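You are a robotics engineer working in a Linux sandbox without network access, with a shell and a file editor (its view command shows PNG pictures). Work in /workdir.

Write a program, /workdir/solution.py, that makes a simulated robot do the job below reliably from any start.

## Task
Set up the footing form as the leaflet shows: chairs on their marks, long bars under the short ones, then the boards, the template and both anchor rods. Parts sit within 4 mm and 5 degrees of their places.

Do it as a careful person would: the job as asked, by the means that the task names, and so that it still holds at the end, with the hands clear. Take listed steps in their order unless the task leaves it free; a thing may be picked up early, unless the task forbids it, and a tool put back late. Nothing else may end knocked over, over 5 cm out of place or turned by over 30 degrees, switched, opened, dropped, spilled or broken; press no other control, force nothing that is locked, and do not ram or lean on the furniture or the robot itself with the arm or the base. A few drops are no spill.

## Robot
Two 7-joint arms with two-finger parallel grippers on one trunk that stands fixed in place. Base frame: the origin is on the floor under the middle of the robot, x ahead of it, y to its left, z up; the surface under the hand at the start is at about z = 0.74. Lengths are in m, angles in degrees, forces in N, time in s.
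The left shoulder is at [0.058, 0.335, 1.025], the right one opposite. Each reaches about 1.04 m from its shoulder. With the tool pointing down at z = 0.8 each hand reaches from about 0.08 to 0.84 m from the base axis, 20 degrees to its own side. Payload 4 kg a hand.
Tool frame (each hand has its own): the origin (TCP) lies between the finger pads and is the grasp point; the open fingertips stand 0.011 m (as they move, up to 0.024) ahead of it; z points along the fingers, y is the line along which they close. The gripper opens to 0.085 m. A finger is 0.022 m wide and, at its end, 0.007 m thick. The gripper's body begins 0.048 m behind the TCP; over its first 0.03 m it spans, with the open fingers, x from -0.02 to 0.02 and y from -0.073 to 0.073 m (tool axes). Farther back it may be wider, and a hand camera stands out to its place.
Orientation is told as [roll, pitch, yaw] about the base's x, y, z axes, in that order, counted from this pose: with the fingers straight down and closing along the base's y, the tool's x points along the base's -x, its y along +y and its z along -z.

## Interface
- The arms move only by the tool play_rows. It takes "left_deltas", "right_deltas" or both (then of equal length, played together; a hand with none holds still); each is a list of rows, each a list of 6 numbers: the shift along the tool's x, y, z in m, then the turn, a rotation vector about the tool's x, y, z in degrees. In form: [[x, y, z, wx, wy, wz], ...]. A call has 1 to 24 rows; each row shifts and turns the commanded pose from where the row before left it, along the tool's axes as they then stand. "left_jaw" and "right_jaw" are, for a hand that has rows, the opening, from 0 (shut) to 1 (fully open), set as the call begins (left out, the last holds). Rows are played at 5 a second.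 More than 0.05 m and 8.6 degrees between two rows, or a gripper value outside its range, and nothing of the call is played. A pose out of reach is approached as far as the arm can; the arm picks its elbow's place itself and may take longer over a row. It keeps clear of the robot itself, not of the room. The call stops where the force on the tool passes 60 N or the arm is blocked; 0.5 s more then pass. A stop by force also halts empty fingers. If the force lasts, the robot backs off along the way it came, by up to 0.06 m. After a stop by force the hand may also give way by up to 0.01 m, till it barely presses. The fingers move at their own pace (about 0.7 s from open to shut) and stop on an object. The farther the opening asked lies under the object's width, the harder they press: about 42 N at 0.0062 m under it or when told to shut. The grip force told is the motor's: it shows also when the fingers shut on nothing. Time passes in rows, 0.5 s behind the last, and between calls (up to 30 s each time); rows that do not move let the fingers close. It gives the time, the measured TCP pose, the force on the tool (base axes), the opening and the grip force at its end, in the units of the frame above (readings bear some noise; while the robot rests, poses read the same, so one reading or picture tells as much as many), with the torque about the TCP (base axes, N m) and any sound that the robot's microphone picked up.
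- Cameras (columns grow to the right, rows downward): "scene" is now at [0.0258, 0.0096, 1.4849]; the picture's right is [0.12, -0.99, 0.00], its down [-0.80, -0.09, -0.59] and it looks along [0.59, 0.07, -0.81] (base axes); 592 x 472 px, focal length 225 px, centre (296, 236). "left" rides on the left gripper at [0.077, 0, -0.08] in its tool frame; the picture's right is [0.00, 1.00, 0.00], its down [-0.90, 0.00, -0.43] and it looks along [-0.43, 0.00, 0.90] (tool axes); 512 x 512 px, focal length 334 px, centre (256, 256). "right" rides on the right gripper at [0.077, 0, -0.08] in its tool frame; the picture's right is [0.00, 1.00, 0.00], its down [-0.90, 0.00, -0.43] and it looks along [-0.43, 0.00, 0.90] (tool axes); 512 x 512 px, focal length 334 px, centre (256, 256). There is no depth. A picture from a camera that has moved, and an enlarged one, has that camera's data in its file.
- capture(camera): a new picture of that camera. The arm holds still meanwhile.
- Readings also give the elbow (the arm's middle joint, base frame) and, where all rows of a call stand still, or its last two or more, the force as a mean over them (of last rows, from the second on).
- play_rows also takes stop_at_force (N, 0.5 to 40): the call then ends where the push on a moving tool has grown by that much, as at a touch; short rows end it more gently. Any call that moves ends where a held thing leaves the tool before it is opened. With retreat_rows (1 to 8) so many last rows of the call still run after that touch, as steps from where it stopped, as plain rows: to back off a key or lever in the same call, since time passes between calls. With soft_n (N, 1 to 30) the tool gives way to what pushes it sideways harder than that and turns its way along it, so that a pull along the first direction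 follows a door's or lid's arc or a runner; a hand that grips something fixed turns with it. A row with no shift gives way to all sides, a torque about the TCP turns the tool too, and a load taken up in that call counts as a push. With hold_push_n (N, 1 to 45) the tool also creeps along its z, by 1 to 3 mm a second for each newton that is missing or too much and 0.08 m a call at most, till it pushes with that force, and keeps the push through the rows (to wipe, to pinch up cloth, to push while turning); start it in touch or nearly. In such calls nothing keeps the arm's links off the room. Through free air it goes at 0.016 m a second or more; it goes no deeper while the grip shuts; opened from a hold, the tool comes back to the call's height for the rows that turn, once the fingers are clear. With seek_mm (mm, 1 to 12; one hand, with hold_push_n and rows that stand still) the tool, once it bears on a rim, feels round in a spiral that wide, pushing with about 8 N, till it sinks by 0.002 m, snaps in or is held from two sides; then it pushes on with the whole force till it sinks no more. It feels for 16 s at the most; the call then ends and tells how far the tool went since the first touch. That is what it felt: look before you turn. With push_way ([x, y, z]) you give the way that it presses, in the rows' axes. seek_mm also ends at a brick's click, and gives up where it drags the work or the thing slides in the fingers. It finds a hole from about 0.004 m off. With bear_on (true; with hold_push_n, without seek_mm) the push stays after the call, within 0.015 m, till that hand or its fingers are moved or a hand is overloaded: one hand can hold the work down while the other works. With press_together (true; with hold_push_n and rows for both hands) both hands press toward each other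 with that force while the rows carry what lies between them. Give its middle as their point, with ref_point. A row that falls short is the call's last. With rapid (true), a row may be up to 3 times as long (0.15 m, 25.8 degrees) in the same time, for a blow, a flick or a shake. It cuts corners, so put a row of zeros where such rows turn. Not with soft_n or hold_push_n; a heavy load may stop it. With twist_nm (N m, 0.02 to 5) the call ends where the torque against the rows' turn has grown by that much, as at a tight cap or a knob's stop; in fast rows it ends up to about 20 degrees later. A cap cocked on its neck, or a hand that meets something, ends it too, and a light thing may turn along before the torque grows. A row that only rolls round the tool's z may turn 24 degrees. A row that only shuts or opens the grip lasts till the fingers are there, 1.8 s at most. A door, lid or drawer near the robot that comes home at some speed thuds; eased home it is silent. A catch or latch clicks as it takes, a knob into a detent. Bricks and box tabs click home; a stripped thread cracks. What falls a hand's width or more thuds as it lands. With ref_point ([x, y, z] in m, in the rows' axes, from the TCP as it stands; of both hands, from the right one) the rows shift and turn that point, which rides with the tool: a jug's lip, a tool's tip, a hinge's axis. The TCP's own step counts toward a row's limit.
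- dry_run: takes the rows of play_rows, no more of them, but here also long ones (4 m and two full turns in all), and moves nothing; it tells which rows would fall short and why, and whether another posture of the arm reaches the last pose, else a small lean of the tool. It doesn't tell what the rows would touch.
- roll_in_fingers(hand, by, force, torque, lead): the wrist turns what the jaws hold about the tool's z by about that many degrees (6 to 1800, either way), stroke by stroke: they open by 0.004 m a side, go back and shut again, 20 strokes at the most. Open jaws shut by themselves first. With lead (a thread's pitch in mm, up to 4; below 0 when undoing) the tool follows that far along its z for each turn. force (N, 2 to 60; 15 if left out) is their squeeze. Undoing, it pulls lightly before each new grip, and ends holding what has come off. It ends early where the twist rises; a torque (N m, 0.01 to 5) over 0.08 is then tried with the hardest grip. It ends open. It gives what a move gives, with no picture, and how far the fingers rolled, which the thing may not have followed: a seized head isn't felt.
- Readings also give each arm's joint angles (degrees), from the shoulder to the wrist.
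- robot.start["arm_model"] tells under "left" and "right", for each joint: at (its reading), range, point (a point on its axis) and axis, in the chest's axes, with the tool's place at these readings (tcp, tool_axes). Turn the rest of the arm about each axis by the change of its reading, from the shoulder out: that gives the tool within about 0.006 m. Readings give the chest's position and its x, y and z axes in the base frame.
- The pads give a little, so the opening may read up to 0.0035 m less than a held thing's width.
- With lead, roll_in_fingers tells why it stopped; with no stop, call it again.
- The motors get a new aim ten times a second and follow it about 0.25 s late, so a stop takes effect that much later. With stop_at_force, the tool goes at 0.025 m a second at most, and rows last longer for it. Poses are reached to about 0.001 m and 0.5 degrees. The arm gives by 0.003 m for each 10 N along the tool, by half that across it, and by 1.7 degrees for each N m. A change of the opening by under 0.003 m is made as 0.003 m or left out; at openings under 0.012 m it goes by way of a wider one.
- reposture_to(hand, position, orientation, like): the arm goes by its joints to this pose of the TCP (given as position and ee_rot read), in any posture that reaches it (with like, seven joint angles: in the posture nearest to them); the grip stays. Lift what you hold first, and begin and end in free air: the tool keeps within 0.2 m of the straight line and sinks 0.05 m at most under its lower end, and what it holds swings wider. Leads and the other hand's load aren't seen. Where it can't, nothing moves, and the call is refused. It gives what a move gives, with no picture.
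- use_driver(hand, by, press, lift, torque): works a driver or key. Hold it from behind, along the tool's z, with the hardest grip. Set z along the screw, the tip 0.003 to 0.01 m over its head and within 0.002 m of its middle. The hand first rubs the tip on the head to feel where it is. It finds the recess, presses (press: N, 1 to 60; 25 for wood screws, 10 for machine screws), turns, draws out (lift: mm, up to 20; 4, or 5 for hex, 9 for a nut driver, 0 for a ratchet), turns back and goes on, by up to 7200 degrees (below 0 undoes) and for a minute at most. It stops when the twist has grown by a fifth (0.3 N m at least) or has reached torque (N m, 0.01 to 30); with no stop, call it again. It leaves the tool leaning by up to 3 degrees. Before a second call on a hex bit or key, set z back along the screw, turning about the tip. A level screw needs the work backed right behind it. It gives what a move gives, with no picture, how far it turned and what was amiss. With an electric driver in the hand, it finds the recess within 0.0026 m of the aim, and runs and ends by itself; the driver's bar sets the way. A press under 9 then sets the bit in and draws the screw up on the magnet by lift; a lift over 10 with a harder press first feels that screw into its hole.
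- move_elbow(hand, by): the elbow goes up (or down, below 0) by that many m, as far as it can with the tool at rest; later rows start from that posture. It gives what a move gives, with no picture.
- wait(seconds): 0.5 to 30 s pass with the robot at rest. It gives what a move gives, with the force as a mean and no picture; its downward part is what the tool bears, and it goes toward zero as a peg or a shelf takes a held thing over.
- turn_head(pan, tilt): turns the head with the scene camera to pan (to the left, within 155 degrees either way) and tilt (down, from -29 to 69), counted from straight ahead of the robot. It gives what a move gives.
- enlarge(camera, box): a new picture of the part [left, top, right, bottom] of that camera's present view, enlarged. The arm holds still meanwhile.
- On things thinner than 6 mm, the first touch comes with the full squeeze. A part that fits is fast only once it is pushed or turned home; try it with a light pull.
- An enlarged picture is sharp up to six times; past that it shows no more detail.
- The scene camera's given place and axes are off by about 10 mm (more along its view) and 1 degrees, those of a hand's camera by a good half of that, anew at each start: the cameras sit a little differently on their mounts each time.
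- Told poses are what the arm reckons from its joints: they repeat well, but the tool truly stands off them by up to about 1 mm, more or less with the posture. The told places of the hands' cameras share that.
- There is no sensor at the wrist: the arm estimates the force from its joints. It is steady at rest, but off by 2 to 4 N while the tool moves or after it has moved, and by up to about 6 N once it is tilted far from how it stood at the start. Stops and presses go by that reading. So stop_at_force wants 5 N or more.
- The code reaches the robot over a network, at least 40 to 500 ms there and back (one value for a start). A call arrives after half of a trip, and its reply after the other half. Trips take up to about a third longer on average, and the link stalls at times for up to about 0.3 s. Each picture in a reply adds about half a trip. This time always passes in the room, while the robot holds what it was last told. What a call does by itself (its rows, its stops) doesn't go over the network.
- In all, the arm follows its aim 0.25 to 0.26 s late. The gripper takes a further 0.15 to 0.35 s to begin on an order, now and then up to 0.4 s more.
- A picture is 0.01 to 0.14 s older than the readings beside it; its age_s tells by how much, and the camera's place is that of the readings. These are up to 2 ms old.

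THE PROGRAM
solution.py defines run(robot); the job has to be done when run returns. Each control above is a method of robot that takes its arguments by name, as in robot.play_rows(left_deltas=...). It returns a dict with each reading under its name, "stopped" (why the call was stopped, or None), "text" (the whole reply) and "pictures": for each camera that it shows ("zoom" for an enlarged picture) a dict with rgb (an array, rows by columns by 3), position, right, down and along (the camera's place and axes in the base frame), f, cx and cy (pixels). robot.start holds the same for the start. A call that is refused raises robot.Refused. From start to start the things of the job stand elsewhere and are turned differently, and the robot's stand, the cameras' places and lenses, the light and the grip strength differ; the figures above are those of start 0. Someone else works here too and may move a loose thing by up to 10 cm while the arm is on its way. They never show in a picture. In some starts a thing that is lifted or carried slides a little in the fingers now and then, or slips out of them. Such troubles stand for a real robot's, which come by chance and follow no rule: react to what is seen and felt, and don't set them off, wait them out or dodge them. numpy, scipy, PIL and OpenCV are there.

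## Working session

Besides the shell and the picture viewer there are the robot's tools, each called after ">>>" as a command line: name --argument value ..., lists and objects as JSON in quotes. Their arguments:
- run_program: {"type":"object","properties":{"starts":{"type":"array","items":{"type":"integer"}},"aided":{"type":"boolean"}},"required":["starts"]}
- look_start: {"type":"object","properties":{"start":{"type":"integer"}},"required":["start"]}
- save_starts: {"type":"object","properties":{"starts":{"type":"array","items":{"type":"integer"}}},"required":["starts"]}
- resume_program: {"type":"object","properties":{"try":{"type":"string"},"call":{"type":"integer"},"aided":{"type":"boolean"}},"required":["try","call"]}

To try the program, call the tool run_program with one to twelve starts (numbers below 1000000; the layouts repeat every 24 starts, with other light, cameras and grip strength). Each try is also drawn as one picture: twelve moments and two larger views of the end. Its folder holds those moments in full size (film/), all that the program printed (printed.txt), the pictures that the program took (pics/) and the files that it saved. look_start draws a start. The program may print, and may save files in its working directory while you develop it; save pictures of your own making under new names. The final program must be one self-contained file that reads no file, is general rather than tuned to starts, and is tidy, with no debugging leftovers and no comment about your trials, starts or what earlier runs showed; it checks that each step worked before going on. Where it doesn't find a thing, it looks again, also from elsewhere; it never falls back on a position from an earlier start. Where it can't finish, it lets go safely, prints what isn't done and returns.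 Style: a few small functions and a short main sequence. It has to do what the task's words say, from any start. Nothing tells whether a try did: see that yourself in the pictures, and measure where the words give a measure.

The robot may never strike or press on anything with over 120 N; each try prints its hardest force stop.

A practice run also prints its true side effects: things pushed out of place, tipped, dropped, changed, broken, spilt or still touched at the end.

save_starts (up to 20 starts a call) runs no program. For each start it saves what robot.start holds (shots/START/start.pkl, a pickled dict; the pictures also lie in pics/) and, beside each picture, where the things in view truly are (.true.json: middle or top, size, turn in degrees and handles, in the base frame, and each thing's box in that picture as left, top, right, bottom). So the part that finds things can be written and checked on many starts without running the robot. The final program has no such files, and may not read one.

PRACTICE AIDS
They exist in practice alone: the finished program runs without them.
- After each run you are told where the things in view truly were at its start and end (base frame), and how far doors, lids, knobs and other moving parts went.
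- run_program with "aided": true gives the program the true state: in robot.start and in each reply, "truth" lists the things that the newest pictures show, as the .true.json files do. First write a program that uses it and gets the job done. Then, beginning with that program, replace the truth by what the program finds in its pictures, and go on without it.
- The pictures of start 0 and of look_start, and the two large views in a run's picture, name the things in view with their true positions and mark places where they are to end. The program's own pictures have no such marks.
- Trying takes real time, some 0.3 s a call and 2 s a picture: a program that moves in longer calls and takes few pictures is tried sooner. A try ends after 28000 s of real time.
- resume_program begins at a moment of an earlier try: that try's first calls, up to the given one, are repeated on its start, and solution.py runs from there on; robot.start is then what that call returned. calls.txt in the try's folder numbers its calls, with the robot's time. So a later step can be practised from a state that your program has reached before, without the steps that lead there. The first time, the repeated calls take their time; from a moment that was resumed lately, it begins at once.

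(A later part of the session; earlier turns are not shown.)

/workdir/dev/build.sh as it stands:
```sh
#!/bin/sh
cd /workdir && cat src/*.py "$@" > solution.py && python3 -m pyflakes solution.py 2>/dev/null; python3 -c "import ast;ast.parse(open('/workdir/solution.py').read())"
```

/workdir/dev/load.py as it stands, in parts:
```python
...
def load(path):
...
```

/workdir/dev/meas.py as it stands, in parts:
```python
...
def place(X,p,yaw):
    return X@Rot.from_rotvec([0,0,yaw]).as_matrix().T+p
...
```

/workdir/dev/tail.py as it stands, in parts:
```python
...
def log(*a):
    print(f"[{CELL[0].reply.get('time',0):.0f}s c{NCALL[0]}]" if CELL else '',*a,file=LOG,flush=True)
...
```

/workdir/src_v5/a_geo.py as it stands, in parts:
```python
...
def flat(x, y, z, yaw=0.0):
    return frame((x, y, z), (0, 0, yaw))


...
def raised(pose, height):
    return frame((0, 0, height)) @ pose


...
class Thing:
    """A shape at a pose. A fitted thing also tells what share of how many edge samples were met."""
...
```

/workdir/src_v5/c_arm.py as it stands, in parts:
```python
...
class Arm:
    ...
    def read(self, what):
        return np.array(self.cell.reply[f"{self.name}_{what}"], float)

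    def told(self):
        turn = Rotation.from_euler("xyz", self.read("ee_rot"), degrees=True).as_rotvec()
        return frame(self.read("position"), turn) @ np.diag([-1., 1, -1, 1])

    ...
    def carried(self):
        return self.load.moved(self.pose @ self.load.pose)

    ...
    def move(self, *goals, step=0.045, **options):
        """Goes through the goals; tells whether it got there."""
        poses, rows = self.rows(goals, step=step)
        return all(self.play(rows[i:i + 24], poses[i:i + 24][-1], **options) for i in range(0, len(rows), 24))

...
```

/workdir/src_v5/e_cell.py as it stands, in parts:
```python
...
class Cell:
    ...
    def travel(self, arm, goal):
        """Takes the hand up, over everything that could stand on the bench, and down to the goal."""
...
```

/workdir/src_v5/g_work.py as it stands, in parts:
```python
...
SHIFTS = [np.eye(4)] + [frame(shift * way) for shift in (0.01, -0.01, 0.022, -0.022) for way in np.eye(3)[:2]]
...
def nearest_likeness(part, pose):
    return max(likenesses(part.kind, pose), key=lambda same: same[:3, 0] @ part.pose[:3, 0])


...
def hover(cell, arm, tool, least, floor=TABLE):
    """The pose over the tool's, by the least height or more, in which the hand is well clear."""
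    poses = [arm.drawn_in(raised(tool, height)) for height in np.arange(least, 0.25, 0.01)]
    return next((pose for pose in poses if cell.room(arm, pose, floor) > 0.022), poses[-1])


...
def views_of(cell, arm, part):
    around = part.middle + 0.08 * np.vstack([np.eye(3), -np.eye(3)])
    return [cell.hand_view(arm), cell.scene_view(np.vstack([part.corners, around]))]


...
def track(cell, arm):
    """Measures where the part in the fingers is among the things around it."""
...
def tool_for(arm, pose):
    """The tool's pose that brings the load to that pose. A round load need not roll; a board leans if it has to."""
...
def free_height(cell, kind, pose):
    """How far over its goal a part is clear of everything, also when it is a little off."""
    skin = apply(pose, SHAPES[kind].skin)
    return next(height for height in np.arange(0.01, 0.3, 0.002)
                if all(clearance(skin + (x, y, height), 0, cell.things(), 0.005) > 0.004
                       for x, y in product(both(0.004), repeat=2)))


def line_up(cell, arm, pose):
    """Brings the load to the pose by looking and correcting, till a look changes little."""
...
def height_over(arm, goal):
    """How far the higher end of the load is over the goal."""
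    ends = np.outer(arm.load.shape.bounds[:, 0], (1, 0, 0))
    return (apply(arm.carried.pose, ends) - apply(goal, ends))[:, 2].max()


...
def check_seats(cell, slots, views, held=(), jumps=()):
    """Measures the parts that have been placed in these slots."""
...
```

View /tmp/crop.jpg

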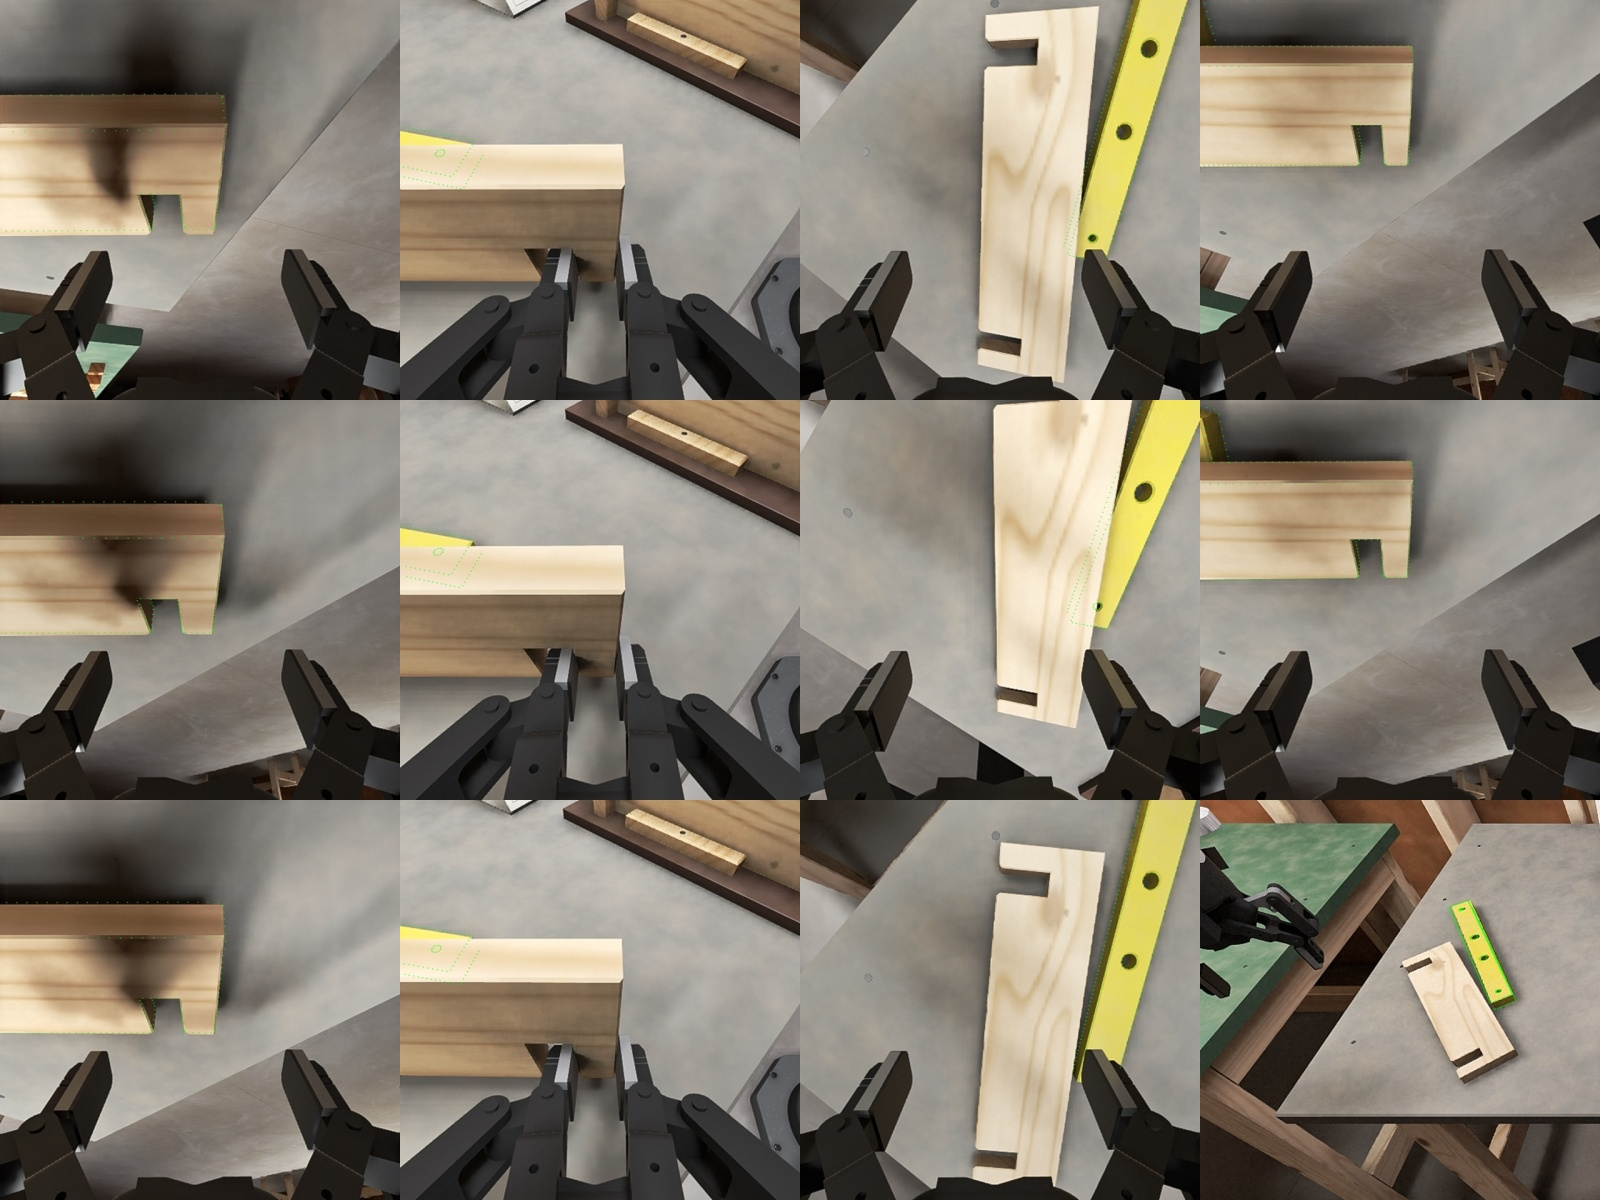

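```bash
cd /workdir && for s in 98 96; do echo "== $s"; awk '/FILL short board/{f=1} /FILL template/{f=0} f' runs/019_start$s/log.txt | grep -E "FILL long|inspect (short|long) board|track long|sink|NOT DOWN|SETBACK|plan long" | awk '/FILL long/{n++} n>=1 || /inspect short/' | cut -c1-175 | head -48; done
```

```text
== 98
[601s c398]   inspect short board [-0.6  0.3  0.4] dy0.3 s0.85/596 off [ 0.4  0.5 -0. ] [ 0. -0. -0.] others 83 90 31 100 78 88 76 100 #45
[638s c428]   inspect short board [0.1 0.5 0.4] dy0.3 s0.87/489 off [-0.   0.3 -0. ] [ 0.  0. -0.] others 89 84 79 77 84 78 51 76 96 #49
[638s c428] FILL long board [ 0.665 -0.143  0.752]
[643s c433]  plan long board [0.637 0.324 0.74 ] l 2.3 g[-6. 96.] [c0.7 lean25 tw1 L0.453 o31] [c0.5 lean25 tw48 L0.683 o37]
[646s c437]  plan long board [0.637 0.324 0.74 ] l 2.2 g[-6. 96.] [c0.6 lean25 tw1 L0.453 o31] [c0.5 lean25 tw48 L0.683 o37]
[661s c448]   track long board [-1.9  0.4 -0.6] dy-0.4 s0.81/280 fits 1 inhand [ 0.9 -0.9  0.7] [-0.4 -0.1  0.3] open 0.0188 #52
[663s c451]   track long board [-1.2  0.4 -0.1] dy0.2 s0.75/280 fits 2 inhand [ 1.2 -1.1  0.3] [-0.6 -0.1  0.2] open 0.0188 #53
[671s c454]    sink to 33: at 35.5 off [-2.1 -0.4] ang 0.2 [-3.6 -0.5  4.4] 
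[671s c456]   track long board [-3.7 -0.4 -0.8] dy-0.9 s0.82/247 fits 1 inhand [-0.6 -0.7  0.4] [-0.2  0.9  0.6] open 0.0188 #54
[673s c457]    sink to 5: at 34.2 off [-1.6 -0. ] ang 0.2 [-2.3 -1.   0. ] stop
[675s c458]    sink to -2: at 30.7 off [-0.1  0.6] ang 0.3 [ 0.3  0.7 -1.2] stop
[677s c459]    sink to -2: at 28.9 off [-0.4 -0.9] ang 0.5 [ 0.8  0.7 -0.5] stop
[677s c459]   NOT DOWN [-0.6 -1.3 28.2] [ 0.8  0.7 -0.5]
[681s c462] SETBACK in insert the short board seems to have been pushed from its place ['long board [ -8.7  -1.4 -60.8] dy-0.9 s0.82/247', 'short board [-2.7  3.2  3.6] dy-1.5
[787s c543]    sink to 5: at 4.9 off [-0.8  0.4] ang 0.4 [ 0.2 -0.6 -1.6] 
[789s c544]    sink to -8: at 0.1 off [ 0.2 -0.3] ang 0.3 [ 0.1 -1.4 -0.2] stop
[797s c551]   inspect short board [-0.1  0.8  0.4] dy0.3 s0.89/490 off [-0.3  0.4 -0. ] [ 0.  0. -0.] others 87 87 84 79 85 89 68 74 96 #61
[797s c551] FILL long board [ 0.665 -0.143  0.752]
[804s c556]  plan long board [0.663 0.579 0.74 ] l 0.4 g[-5. 87.] [c0.0 lean35 tw-30 L0.492 o37] [c0.1 lean35 tw52 L0.649 o37]
[806s c559]  plan long board [0.666 0.579 0.74 ] l 0.4 g[-5. 87.] [c0.0 lean35 tw-30 L0.494 o37] [c0.1 lean35 tw52 L0.649 o37]
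[823s c572]   track long board [ 1.6  0.1 -1.4] dy-0.7 s0.76/260 fits 2 inhand [-2.7  0.5  0.3] [-0.3  0.1  0. ] open 0.0188 #64
[824s c575]   track long board [ 1.3  0.3 -2.7] dy-0.3 s0.79/265 fits 2 inhand [-3.5  0.4  0.4] [-0.5 -0.2  0.1] open 0.0188 #65
[832s c578]    sink to 33: at 34.1 off [-0.3 -0. ] ang 0.3 [ 1.6 -1.3 -2.1] 
[832s c580]   track long board [ 1.2 -0.1 -2.3] dy-0.1 s0.79/228 fits 2 inhand [-3.   0.2 -0.2] [-0.4  0.2 -0. ] open 0.0188 #66
[836s c581]    sink to 5: at 6.2 off [-0.  -0.3] ang 0.3 [ 0.9 -0.5 -1.2] 
[838s c582]    sink to -2: at -0.7 off [ 0. -0.] ang 0.3 [ 1.1 -1.5 -1.9] 
[847s c590]   inspect long board [-0.3  0.1  0.1] dy-0.4 s0.95/388 off [-0.7  0.2  0. ] [-0.   0.  -0.1] others 89 89 80 68 88 85 65 71 91 95 #67
[847s c590] FILL long board [0.655 0.079 0.752]
[852s c595]  plan long board [0.694 0.283 0.74 ] l 0.0 g[-3. 87.] [c0.0 lean15 tw7 L0.566 o37] [c0.0 lean15 tw29 L0.587 o37]
[854s c599]  plan long board [0.694 0.283 0.74 ] l 0.0 g[-3. 87.] [c0.0 lean15 tw7 L0.566 o37] [c0.0 lean15 tw29 L0.587 o37]
[868s c610]   track long board [-0.2  0.2 -1.1] dy-0.5 s0.80/267 fits 2 inhand [ 0.1 -0.3 -0. ] [-0.  -0.2  0.2] open 0.0188 #70
[876s c613]    sink to 33: at 38.0 off [-0.5 -0.1] ang 0.4 [-4.7  1.2  6.9] 
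[876s c615]   track long board [-1.  -0.4 -0.4] dy-0.5 s0.78/234 fits 2 inhand [-0.4 -0.1  0.2] [-0.1  0.5  0.1] open 0.0188 #71
[876s c615]   NOT DOWN [-1.4 -0.4 36.5] [-4.7  1.2  6.9]
[880s c620]   track long board [-2.1 -0.1 -0.7] dy-0.4 s0.77/263 fits 2 inhand [-0.8 -0.   0.4] [0.1 0.5 0.1] open 0.0188 #72
[887s c622]    sink to 33: at 38.3 off [1.  0.1] ang 0.5 [ 0.3 -1.2 -2.2] stop
[887s c624]   track long board [-0.8  0.1 -0.2] dy-0.4 s0.75/237 fits 2 inhand [-0.3 -0.2  0. ] [-0.1  0.5 -0. ] open 0.0188 #73
[890s c625]    sink to 5: at 37.9 off [0.3 0.6] ang 0.2 [-0.2 -1.5 -3.1] stop
[891s c626]    sink to -2: at 37.6 off [-0.7 -0.3] ang 0.3 [ 0.4 -1.4 -3.1] stop
[893s c627]    sink to -2: at 37.1 off [-0.  -0.2] ang 0.0 [-0.5 -1.1 -2.1] stop
[893s c627]   NOT DOWN [ 0.  -0.2 37. ] [-0.5 -1.1 -2.1]
[896s c632]   track long board [-1.7 -0.1 -0.4] dy0.3 s0.82/268 fits 1 inhand [-0.4  0.   0.3] [0.1 0.4 0.1] open 0.0188 #74
[904s c634]    sink to 33: at 42.0 off [1.4 0. ] ang 0.3 [-0.6 -0.3 -1.4] stop
[904s c636]   track long board [-1.2 -0.1 -1.5] dy0.3 s0.85/245 fits 1 inhand [-1.3 -0.1  0.4] [-0.   0.5 -0. ] open 0.0188 #75
[904s c636]   NOT DOWN [ 0.5  0.4 41.4] [-0.6 -0.3 -1.4]
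[907s c641]   track long board [-1.1 -0.3 -1. ] dy0.2 s0.83/268 fits 1 inhand [-1.  -0.4  0.5] [0.1 0.4 0.1] open 0.0188 #76
[914s c643]    sink to 33: at 42.8 off [ 1.3 -0.1] ang 0.3 [ 0.7 -0.7  0. ] stop
[914s c645]   track long board [-1.1 -0.2 -0.8] dy-0.5 s0.82/237 fits 1 inhand [-0.4  0.1  0.1] [0.  0.1 0.3] open 0.0188 #77
== 96
[713s c488]   inspect short board [ 0.5 -0.4  0.4] dy-0.5 s0.83/519 off [-0.1  0.1 -0. ] [-0.   0.  -0.1] others 78 95 76 100 80 76 63 0 #51
[748s c518]   inspect short board [-0.5 -0.6  0.5] dy-0.4 s0.87/431 off [ 0.2 -0.2  0. ] [-0.   0.  -0.1] others 89 84 100 90 94 81 80 78 0 #55
[748s c518] FILL long board [0.741 0.105 0.752]
[754s c523]  plan long board [0.645 0.429 0.74 ] l 2.7 g[-3. 87.] [c0.3 lean15 tw-8 L0.523 o31] [c2.4 lean15 tw-80 L0.711 o37]
[756s c526]  plan long board [0.645 0.429 0.74 ] l 2.7 g[-3. 87.] [c0.3 lean15 tw-8 L0.523 o31] [c2.4 lean15 tw-80 L0.711 o37]
[772s c538]   track long board [ 0.7 -1.  -0.8] dy-0.6 s0.88/425 fits 1 inhand [-0.2 -0.5  0.1] [0.4 0.1 0.4] open 0.0192 #58
[780s c541]    sink to 33: at 34.3 off [-0.4 -0.8] ang 0.2 [-0.8 -2.5  0.7] 
[780s c543]   track long board [ 0.6 -1.4 -1.1] dy-0.6 s0.95/367 fits 1 inhand [ 0.5 -0.4  0.2] [ 0.2 -2.   0.8] open 0.0189 #59
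[780s c543]   NOT DOWN [-0.5 -2.2 33.9] [-0.8 -2.5  0.7]
[784s c548]   track long board [-0.3 -0.8 -0.5] dy-0.3 s0.89/422 fits 1 inhand [-0.1 -0.3 -0.4] [ 0.1 -3.6  0.9] open 0.0189 #60
[786s c551]   track long board [ 0.6 -0.6  0. ] dy-0.8 s0.91/421 fits 1 inhand [ 0.2 -0.2 -0.7] [ 0.2 -3.7  0.9] open 0.0189 #61
[795s c554]    sink to 33: at 32.2 off [-0.9 -0.1] ang 0.3 [-1.8  1.  -2. ] 
[795s c556]   track long board [ 0.  -0.6 -1.2] dy-0.8 s0.96/356 fits 1 inhand [-0.4 -0.3 -0. ] [ 0.5 -2.8  0.9] open 0.0192 #62
[799s c557]    sink to 5: at 5.9 off [-0.9 -0.6] ang 0.3 [-1.6  1.3 -2.7] 
[801s c558]    sink to -9: at -0.1 off [-1.4 -0.8] ang 0.3 [-0.4  1.9 -0.5] stop
[811s c565]   inspect long board [-0.1 -0.1 -0.9] dy-0.6 s0.96/459 off [-0.2  2.1 -0. ] [-0.   0.   0.6] others 77 85 77 88 52 74 58 73 85 84 #63
[811s c565] FILL long board [0.519 0.114 0.752]
[817s c570]  plan long board [0.628 0.475 0.74 ] l 0.3 g[-3. 87.] [c0.0 lean15 tw-17 L0.518 o37] [c0.3 lean15 tw-75 L0.497 o37]
[819s c574]  plan long board [0.628 0.475 0.74 ] l 0.3 g[-3. 87.] [c0.0 lean15 tw-17 L0.518 o37] [c0.3 lean15 tw-75 L0.497 o37]
[835s c585]   track long board [ 0.7 -0.4 -1. ] dy0.1 s0.81/374 fits 1 inhand [-0.7 -1.3  0.7] [0.4 0.1 0.3] open 0.0192 #66
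[837s c588]   track long board [ 1.   0.2 -1.7] dy0.0 s0.81/369 fits 1 inhand [-1.  -1.5  0.5] [0.4 0.2 0.3] open 0.0192 #67
[845s c591]    sink to 33: at 35.4 off [-0.5  1.7] ang 0.3 [-2.   4.6  2.1] 
[845s c593]   track long board [ 0.8  0.6 -2. ] dy0.4 s0.80/324 fits 1 inhand [-1.9 -1.5  1.2] [0.7 2.2 0.3] open 0.0189 #68
[845s c593]   NOT DOWN [-0.6  3.1 33.9] [-2.   4.6  2.1]
[848s c598]   track long board [ 1.1  0.  -2.1] dy0.2 s0.83/375 fits 1 inhand [-0.9 -1.5  0.7] [0.7 3.2 0.5] open 0.0189 #69
[850s c601]   track long board [ 0.6  0.2 -1.1] dy0.1 s0.77/373 fits 2 inhand [-2.2 -1.1  0.9] [0.7 3.5 0.5] open 0.0189 #70
[858s c603]    sink to 33: at 40.0 off [-0.6 -0. ] ang 0.3 [-0.1 -0.2 -3. ] stop
[858s c605]   track long board [ 0.7 -0.6 -1.3] dy-0.4 s0.85/324 fits 1 inhand [-1.  -0.8  0.1] [0.7 3.6 0.6] open 0.0189 #71
[858s c605]   NOT DOWN [-0.9 -1.1 40.6] [-0.1 -0.2 -3. ]
[861s c610]   track long board [ 1.  -0.4 -1.7] dy0.0 s0.74/381 fits 2 inhand [-1.7 -1.3  1.3] [0.6 3.5 0.6] open 0.0189 #72
[870s c613]    sink to 33: at 36.6 off [-0.6  1.9] ang 0.5 [-2.   4.5  2.8] 
[870s c615]   track long board [ 0.8 -0.6 -1.6] dy0.2 s0.86/325 fits 1 inhand [-1.3 -1.3  0.4] [0.5 5.2 0.4] open 0.0189 #73
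[870s c615]   NOT DOWN [-0.6  2.5 36.2] [-2.   4.5  2.8]
[874s c618] SETBACK in insert the short board seems to have been pushed from its place ['long board [  1.8   0.4 -59.6] dy0.2 s0.86/325', 'short board [ 1.  -0.5  0.4] dy-0.6 
[973s c677]  plan long board [0.737 0.105 0.752] r 2.5 g[-6. 86.] [c1.6 lean45 tw70 L0.705 o37] [c0.1 lean45 tw24 L0.502 o37]
[974s c680]  plan long board [0.737 0.105 0.752] r 2.5 g[-6. 86.] [c1.7 lean45 tw70 L0.706 o37] [c0.1 lean45 tw24 L0.502 o37]
[1096s c742]    sink to 5: at 6.3 off [0.4 0.2] ang 0.1 [-1.3 -0.2 -2.3] 
[1097s c743]    sink to -2: at -0.2 off [-0.   0.7] ang 0.2 [-1.7  0.1 -0.7] 
[1105s c750]   inspect short board [0.5 0.  0.4] dy-0.3 s0.81/479 off [ 0.5 -0.1 -0. ] [-0.   0.  -0.1] others 78 92 78 100 81 79 63 0 0 #84
[1105s c750] FILL long board [0.741 0.105 0.752]
[1109s c755]  plan long board [0.621 0.378 0.74 ] l 2.3 g[-4. 87.] [c0.4 lean25 tw-7 L0.438 o37] [c1.8 lean25 tw-85 L0.701 o37]
[1110s c758]  plan long board [0.621 0.378 0.74 ] l 2.3 g[-4. 87.] [c0.4 lean25 tw-7 L0.438 o37] [c1.8 lean25 tw-85 L0.701 o37]
[1127s c769]   track long board [ 0.8  0.1 -0.3] dy-0.3 s0.89/426 fits 1 inhand [-3.1 -0.3  3.4] [ 0.  -0.   0.2] open 0.0189 #87
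[1128s c772]   track long board [ 1.   0.2 -1.1] dy-0.4 s0.90/423 fits 1 inhand [-1.1 -0.6  0.9] [0.4 0.2 0.4] open 0.0189 #88
[1130s c775]   track long board [ 0.2 -0.5 -1.3] dy-0.4 s0.89/421 fits 1 inhand [-1.3 -1.1  0.2] [0.4 0.2 0.5] open 0.0189 #89
[1137s c778]    sink to 33: at 31.1 off [-0.5 -0. ] ang 0.1 [-1.3  2.7 -3.7] 
[1137s c780]   track long board [ 0.4 -0.8 -0.8] dy-0.7 s0.92/371 fits 1 inhand [-1.4 -1.   0. ] [0.1 0.4 0.6] open 0.0189 #90
[1141s c781]    sink to 5: at 4.6 off [-1.1  0.8] ang 0.5 [-2.5  1.6 -3.5] 
```

```bash
cd /workdir && python - <<'EOF'
import cv2,numpy as np,glob
ims=[cv2.imread(f'runs/019_start98/o{n:03d}_track.jpg') for n in (70,73)]
print([i.shape for i in ims])
w=min(i.shape[1] for i in ims)
cv2.imwrite('/tmp/crop.jpg',np.vstack([i[:,:w] for i in ims]))
EOF
```

```text
[(640, 1442, 3), (640, 1442, 3)]
```

View /tmp/crop.jpg

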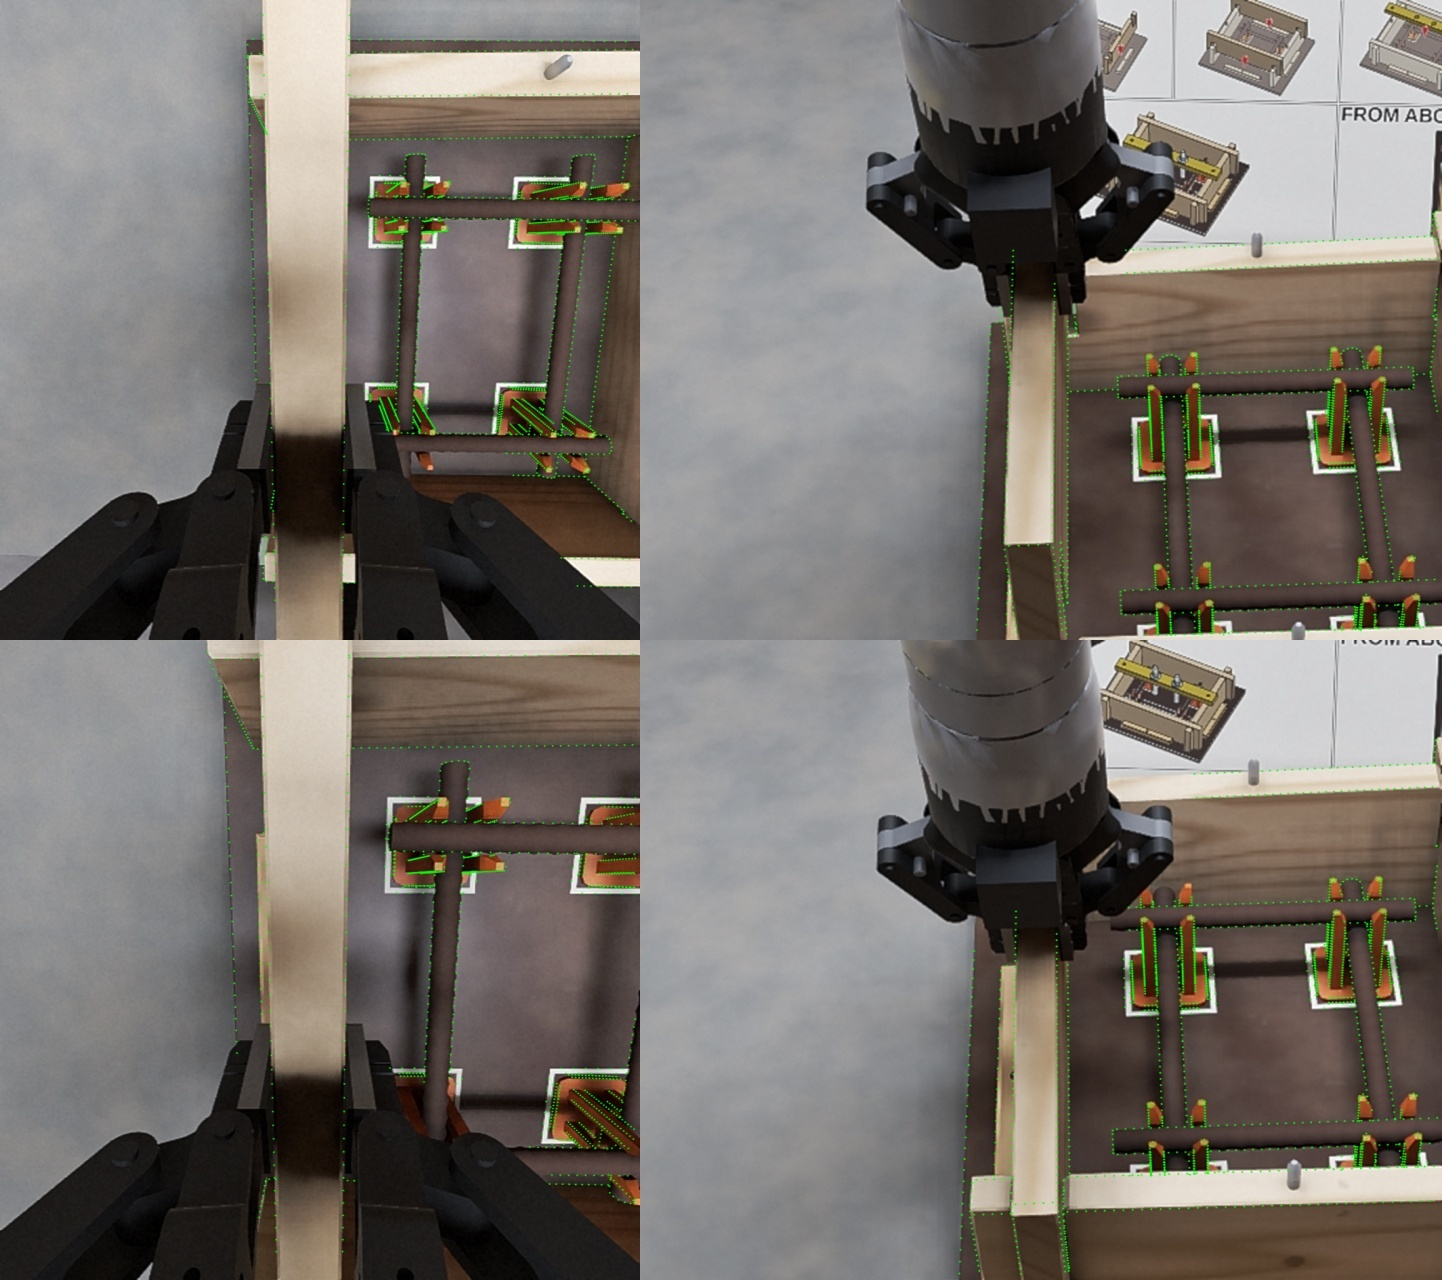

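```bash
cd /workdir && python - <<'EOF'
import cv2,numpy as np,glob
a=cv2.imread('runs/019_start102/o094_look.jpg')[260:420,200:400]
b=cv2.imread('runs/019_start102/o098_look.jpg')[150:310,180:380]
cv2.imwrite('/tmp/crop.jpg',cv2.resize(np.hstack([a,b]),None,fx=3.5,fy=3.5,interpolation=cv2.INTER_CUBIC))
EOF
ls runs/019_start98/s*.pkl | tr '\n' ' '; grep -n "" runs/019_start98/calls.txt | sed -n '606,616p' | cut -c1-200; cat runs/019_start98/calls.txt | head -3 | cut -c1-200
```

```text
runs/019_start98/s1061.pkl runs/019_start98/s1088.pkl runs/019_start98/s109.pkl runs/019_start98/s1132.pkl runs/019_start98/s138.pkl runs/019_start98/s167.pkl runs/019_start98/s197.pkl runs/019_start98/s225.pkl runs/019_start98/s253.pkl runs/019_start98/s287.pkl runs/019_start98/s316.pkl runs/019_start98/s339.pkl runs/019_start98/s363.pkl runs/019_start98/s398.pkl runs/019_start98/s428.pkl runs/019_start98/s519.pkl runs/019_start98/s551.pkl runs/019_start98/s590.pkl runs/019_start98/s726.pkl runs/019_start98/s80.pkl runs/019_start98/s848.pkl runs/019_start98/s870.pkl runs/019_start98/s893.pkl runs/019_start98/s925.pkl runs/019_start98/s963.pkl runs/019_start98/s999.pkl 606:606 865.0 s play_rows
607:607 866.7 s play_rows
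608:608 867.7 s play_rows
609:609 868.0 s capture
610:610 868.2 s enlarge
611:611 869.7 s play_rows
612:612 875.1 s play_rows
613:613 875.9 s play_rows
614:614 876.0 s capture
615:615 876.1 s enlarge
616:616 879.8 s play_rows
1 1.1 s turn_head
2 9.8 s reposture_to
3 17.5 s reposture_to
```

View /tmp/crop.jpg

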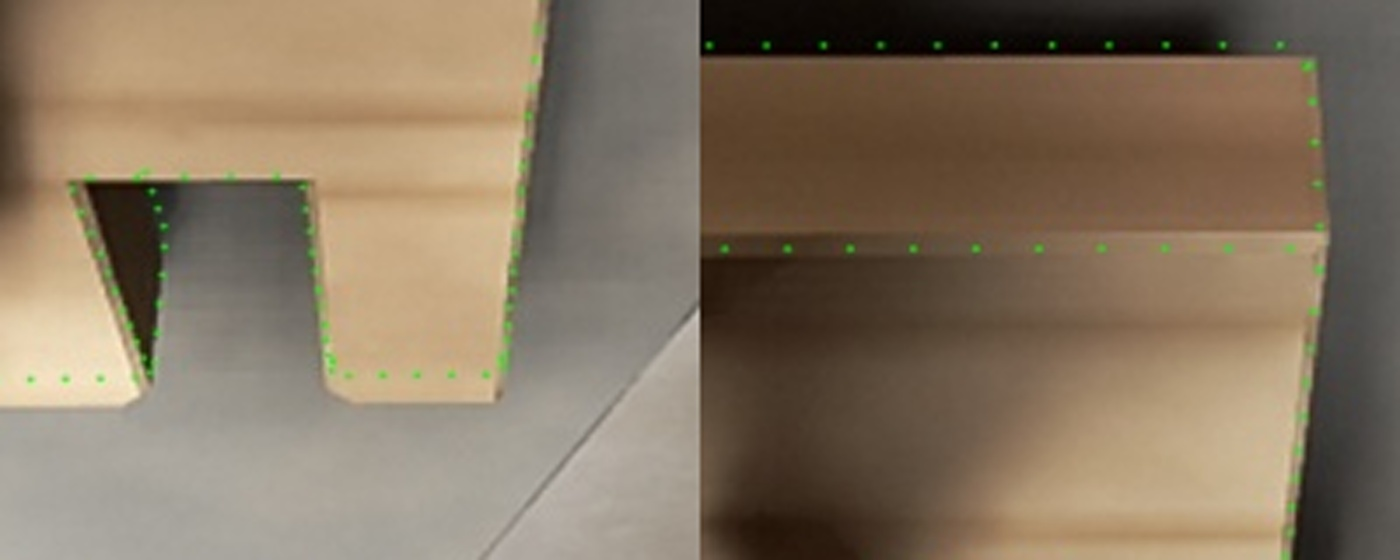

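```bash
cd /workdir && cat > dev/x_insert.py <<'EOF'

RESUME='/workdir/runs/019_start98/s590.pkl'
class Done(Exception): pass
def state(arm,goal,tag):
    d=(inv(goal)@arm.carried.pose)
    log(f'   {tag}: h {height_over(arm,goal)*1000:.1f} xy',np.round(d[:2,3]*1000,1),'F',np.round(goal[:3,:3].T@arm.read('force'),1),'M',np.round(goal[:3,:3].T@arm.read('moment'),2),'stop'*bool(arm.cell.reply['stopped']))
def boards():
    return [(t['name'][0],np.round(np.array(t['centre'])*1000).astype(int).tolist(),t['yaw'],t['tilt']) for t in CELL[0].robot.capture(camera='scene')['truth'] if 'form board' in t['name']]
def insert(cell,plan,slot):
    arm, planned = plan.arm, Thing(slot.kind, plan.place.part)
    goal = nearest_likeness(planned, slot.goal())
    height = free_height(cell, slot.kind, goal)
    cell.travel(arm, hover(cell, arm, planned.pose @ inv(arm.load.pose), height + 0.01))
    for method,dx,dy in TRIALS:
        goal0=nearest_likeness(planned, slot.goal()); goal=goal0@flat(dx/1000,dy/1000,0)
        log('TRIAL',method,dx,dy); line_up(cell,arm,raised(goal,height)); log('  ',boards())
        at=lambda h:tool_for(arm,raised(goal,h/1000))
        arm.move(at(48),step=0.003); state(arm,goal0,'48')
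        if method=='fine':
            for h in (45,43,41,39,37,34,30,25):
                arm.move(at(h),step=0.002); state(arm,goal0,h)
        if method=='plain':
            arm.move(at(25),step=0.003); state(arm,goal0,25)
        if method.startswith('soft'):
            arm.move(at(25),step=0.002,soft_n=float(method[4:])); state(arm,goal0,25); log('     ',arm.cell.reply['text'][-200:].replace('\n',' | ') if not arm.cell.reply['stopped'] else arm.cell.reply['stopped'])
            arm.aim=arm.told()
        track(cell,arm); state(arm,goal0,'seen'); log('  ',boards())
        level = tool_for(arm, raised(goal, arm.carried.at[2] - goal[2, 3]))
        arm.move(level, tool_for(arm, raised(goal, height)), step=0.005)
        with suppress(Setback): check_seats(cell, slot.supports, views_of(cell, arm, arm.carried), [arm.carried], SHIFTS[:1])
    raise Done()
TRIALS=[('fine',0,0),('plain',0,0),('soft1',0,0),('soft3',0,0),('fine',-1.5,0),('plain',-1.5,0),('soft1',-1.5,0),('soft1',1.5,0),('soft3',1.5,0),('fine',1.5,0),('soft1',0,2),('plain',0,2),('soft1',-3,0),('soft3',-3,0),('plain',-3,0),('soft1',0,-2),('plain',0,-2)]
EOF
dev/build.sh dev/common.py dev/tail.py dev/x_insert.py; grep -n "" runs/019_start98/calls.txt | sed -n '589,592p'
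```

```text
589:589 847.0 s capture
590:590 847.1 s enlarge
591:591 848.2 s dry_run
592:592 850.8 s play_rows
```

>>> resume_program --try "019_start98" --call 590 --aided true

```text
start 98: the program ran to its end; ended at 1110 s after 245 calls; force stops 0; side effects: form board3 is still touched; picture: runs/020_start98/film.png
truly, at the start (base frame, m): casting board middle [0.66, -0.032, 0.753], turned 2.0 degrees; bar chair middle [0.65, -0.476, 0.77], turned 173.0 degrees; bar chair middle [0.596, -0.59, 0.77], turned -134.0 degrees; bar chair middle [0.581, -0.517, 0.77], turned 90.0 degrees; bar chair middle [0.854, -0.469, 0.77], turned 103.0 degrees; long rebar middle [0.574, -0.269, 0.759], turned -10.0 degrees; long rebar middle [0.559, -0.351, 0.759], turned -10.0 degrees; short rebar middle [0.566, -0.31, 0.759], turned -10.0 degrees; short rebar middle [0.551, -0.393, 0.759], turned -10.0 degrees; short form board middle [0.699, 0.164, 0.792], turned 0.0 degrees; short form board middle [0.681, 0.23, 0.792], turned -1.0 degrees; long form board middle [0.694, 0.282, 0.784], turned 1.0 degrees; long form board middle [0.64, 0.324, 0.784], turned 0.0 degrees; anchor template middle [0.695, 0.429, 0.749], turned 21.0 degrees; anchor rod middle [0.882, -0.391, 0.753], turned 157.0 degrees; anchor rod middle [0.815, -0.552, 0.753], turned 66.0 degrees
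truly, at the end (base frame, m): casting board middle [0.66, -0.032, 0.753], turned 2.0 degrees; bar chair middle [0.737, -0.079, 0.782], turned -178.0 degrees; bar chair middle [0.733, 0.022, 0.782], turned -87.0 degrees; bar chair middle [0.587, -0.085, 0.782], turned 92.0 degrees; bar chair middle [0.584, 0.015, 0.782], turned 92.0 degrees; long rebar middle [0.659, 0.019, 0.788], turned 3.0 degrees; long rebar middle [0.664, -0.082, 0.788], turned 2.0 degrees; short rebar middle [0.734, -0.029, 0.801], turned 92.0 degrees; short rebar middle [0.585, -0.035, 0.801], turned 92.0 degrees; short form board middle [0.797, -0.028, 0.804], turned -88.0 degrees; short form board middle [0.524, -0.039, 0.804], turned -88.0 degrees; long form board middle [0.656, 0.076, 0.896], turned 2.0 degrees; long form board middle [0.664, -0.144, 0.797], turned 2.0 degrees; anchor template middle [0.695, 0.429, 0.749], turned 21.0 degrees; anchor rod middle [0.698, -0.581, 0.753], turned -155.0 degrees; anchor rod middle [0.576, -0.618, 0.753], turned 160.0 degrees
EXC Done()
11 [(np.float64(2.0), 'long bar'), (np.float64(1.7), 'short board')]
filled 11 setbacks 1 real 539s cpu 17s
```

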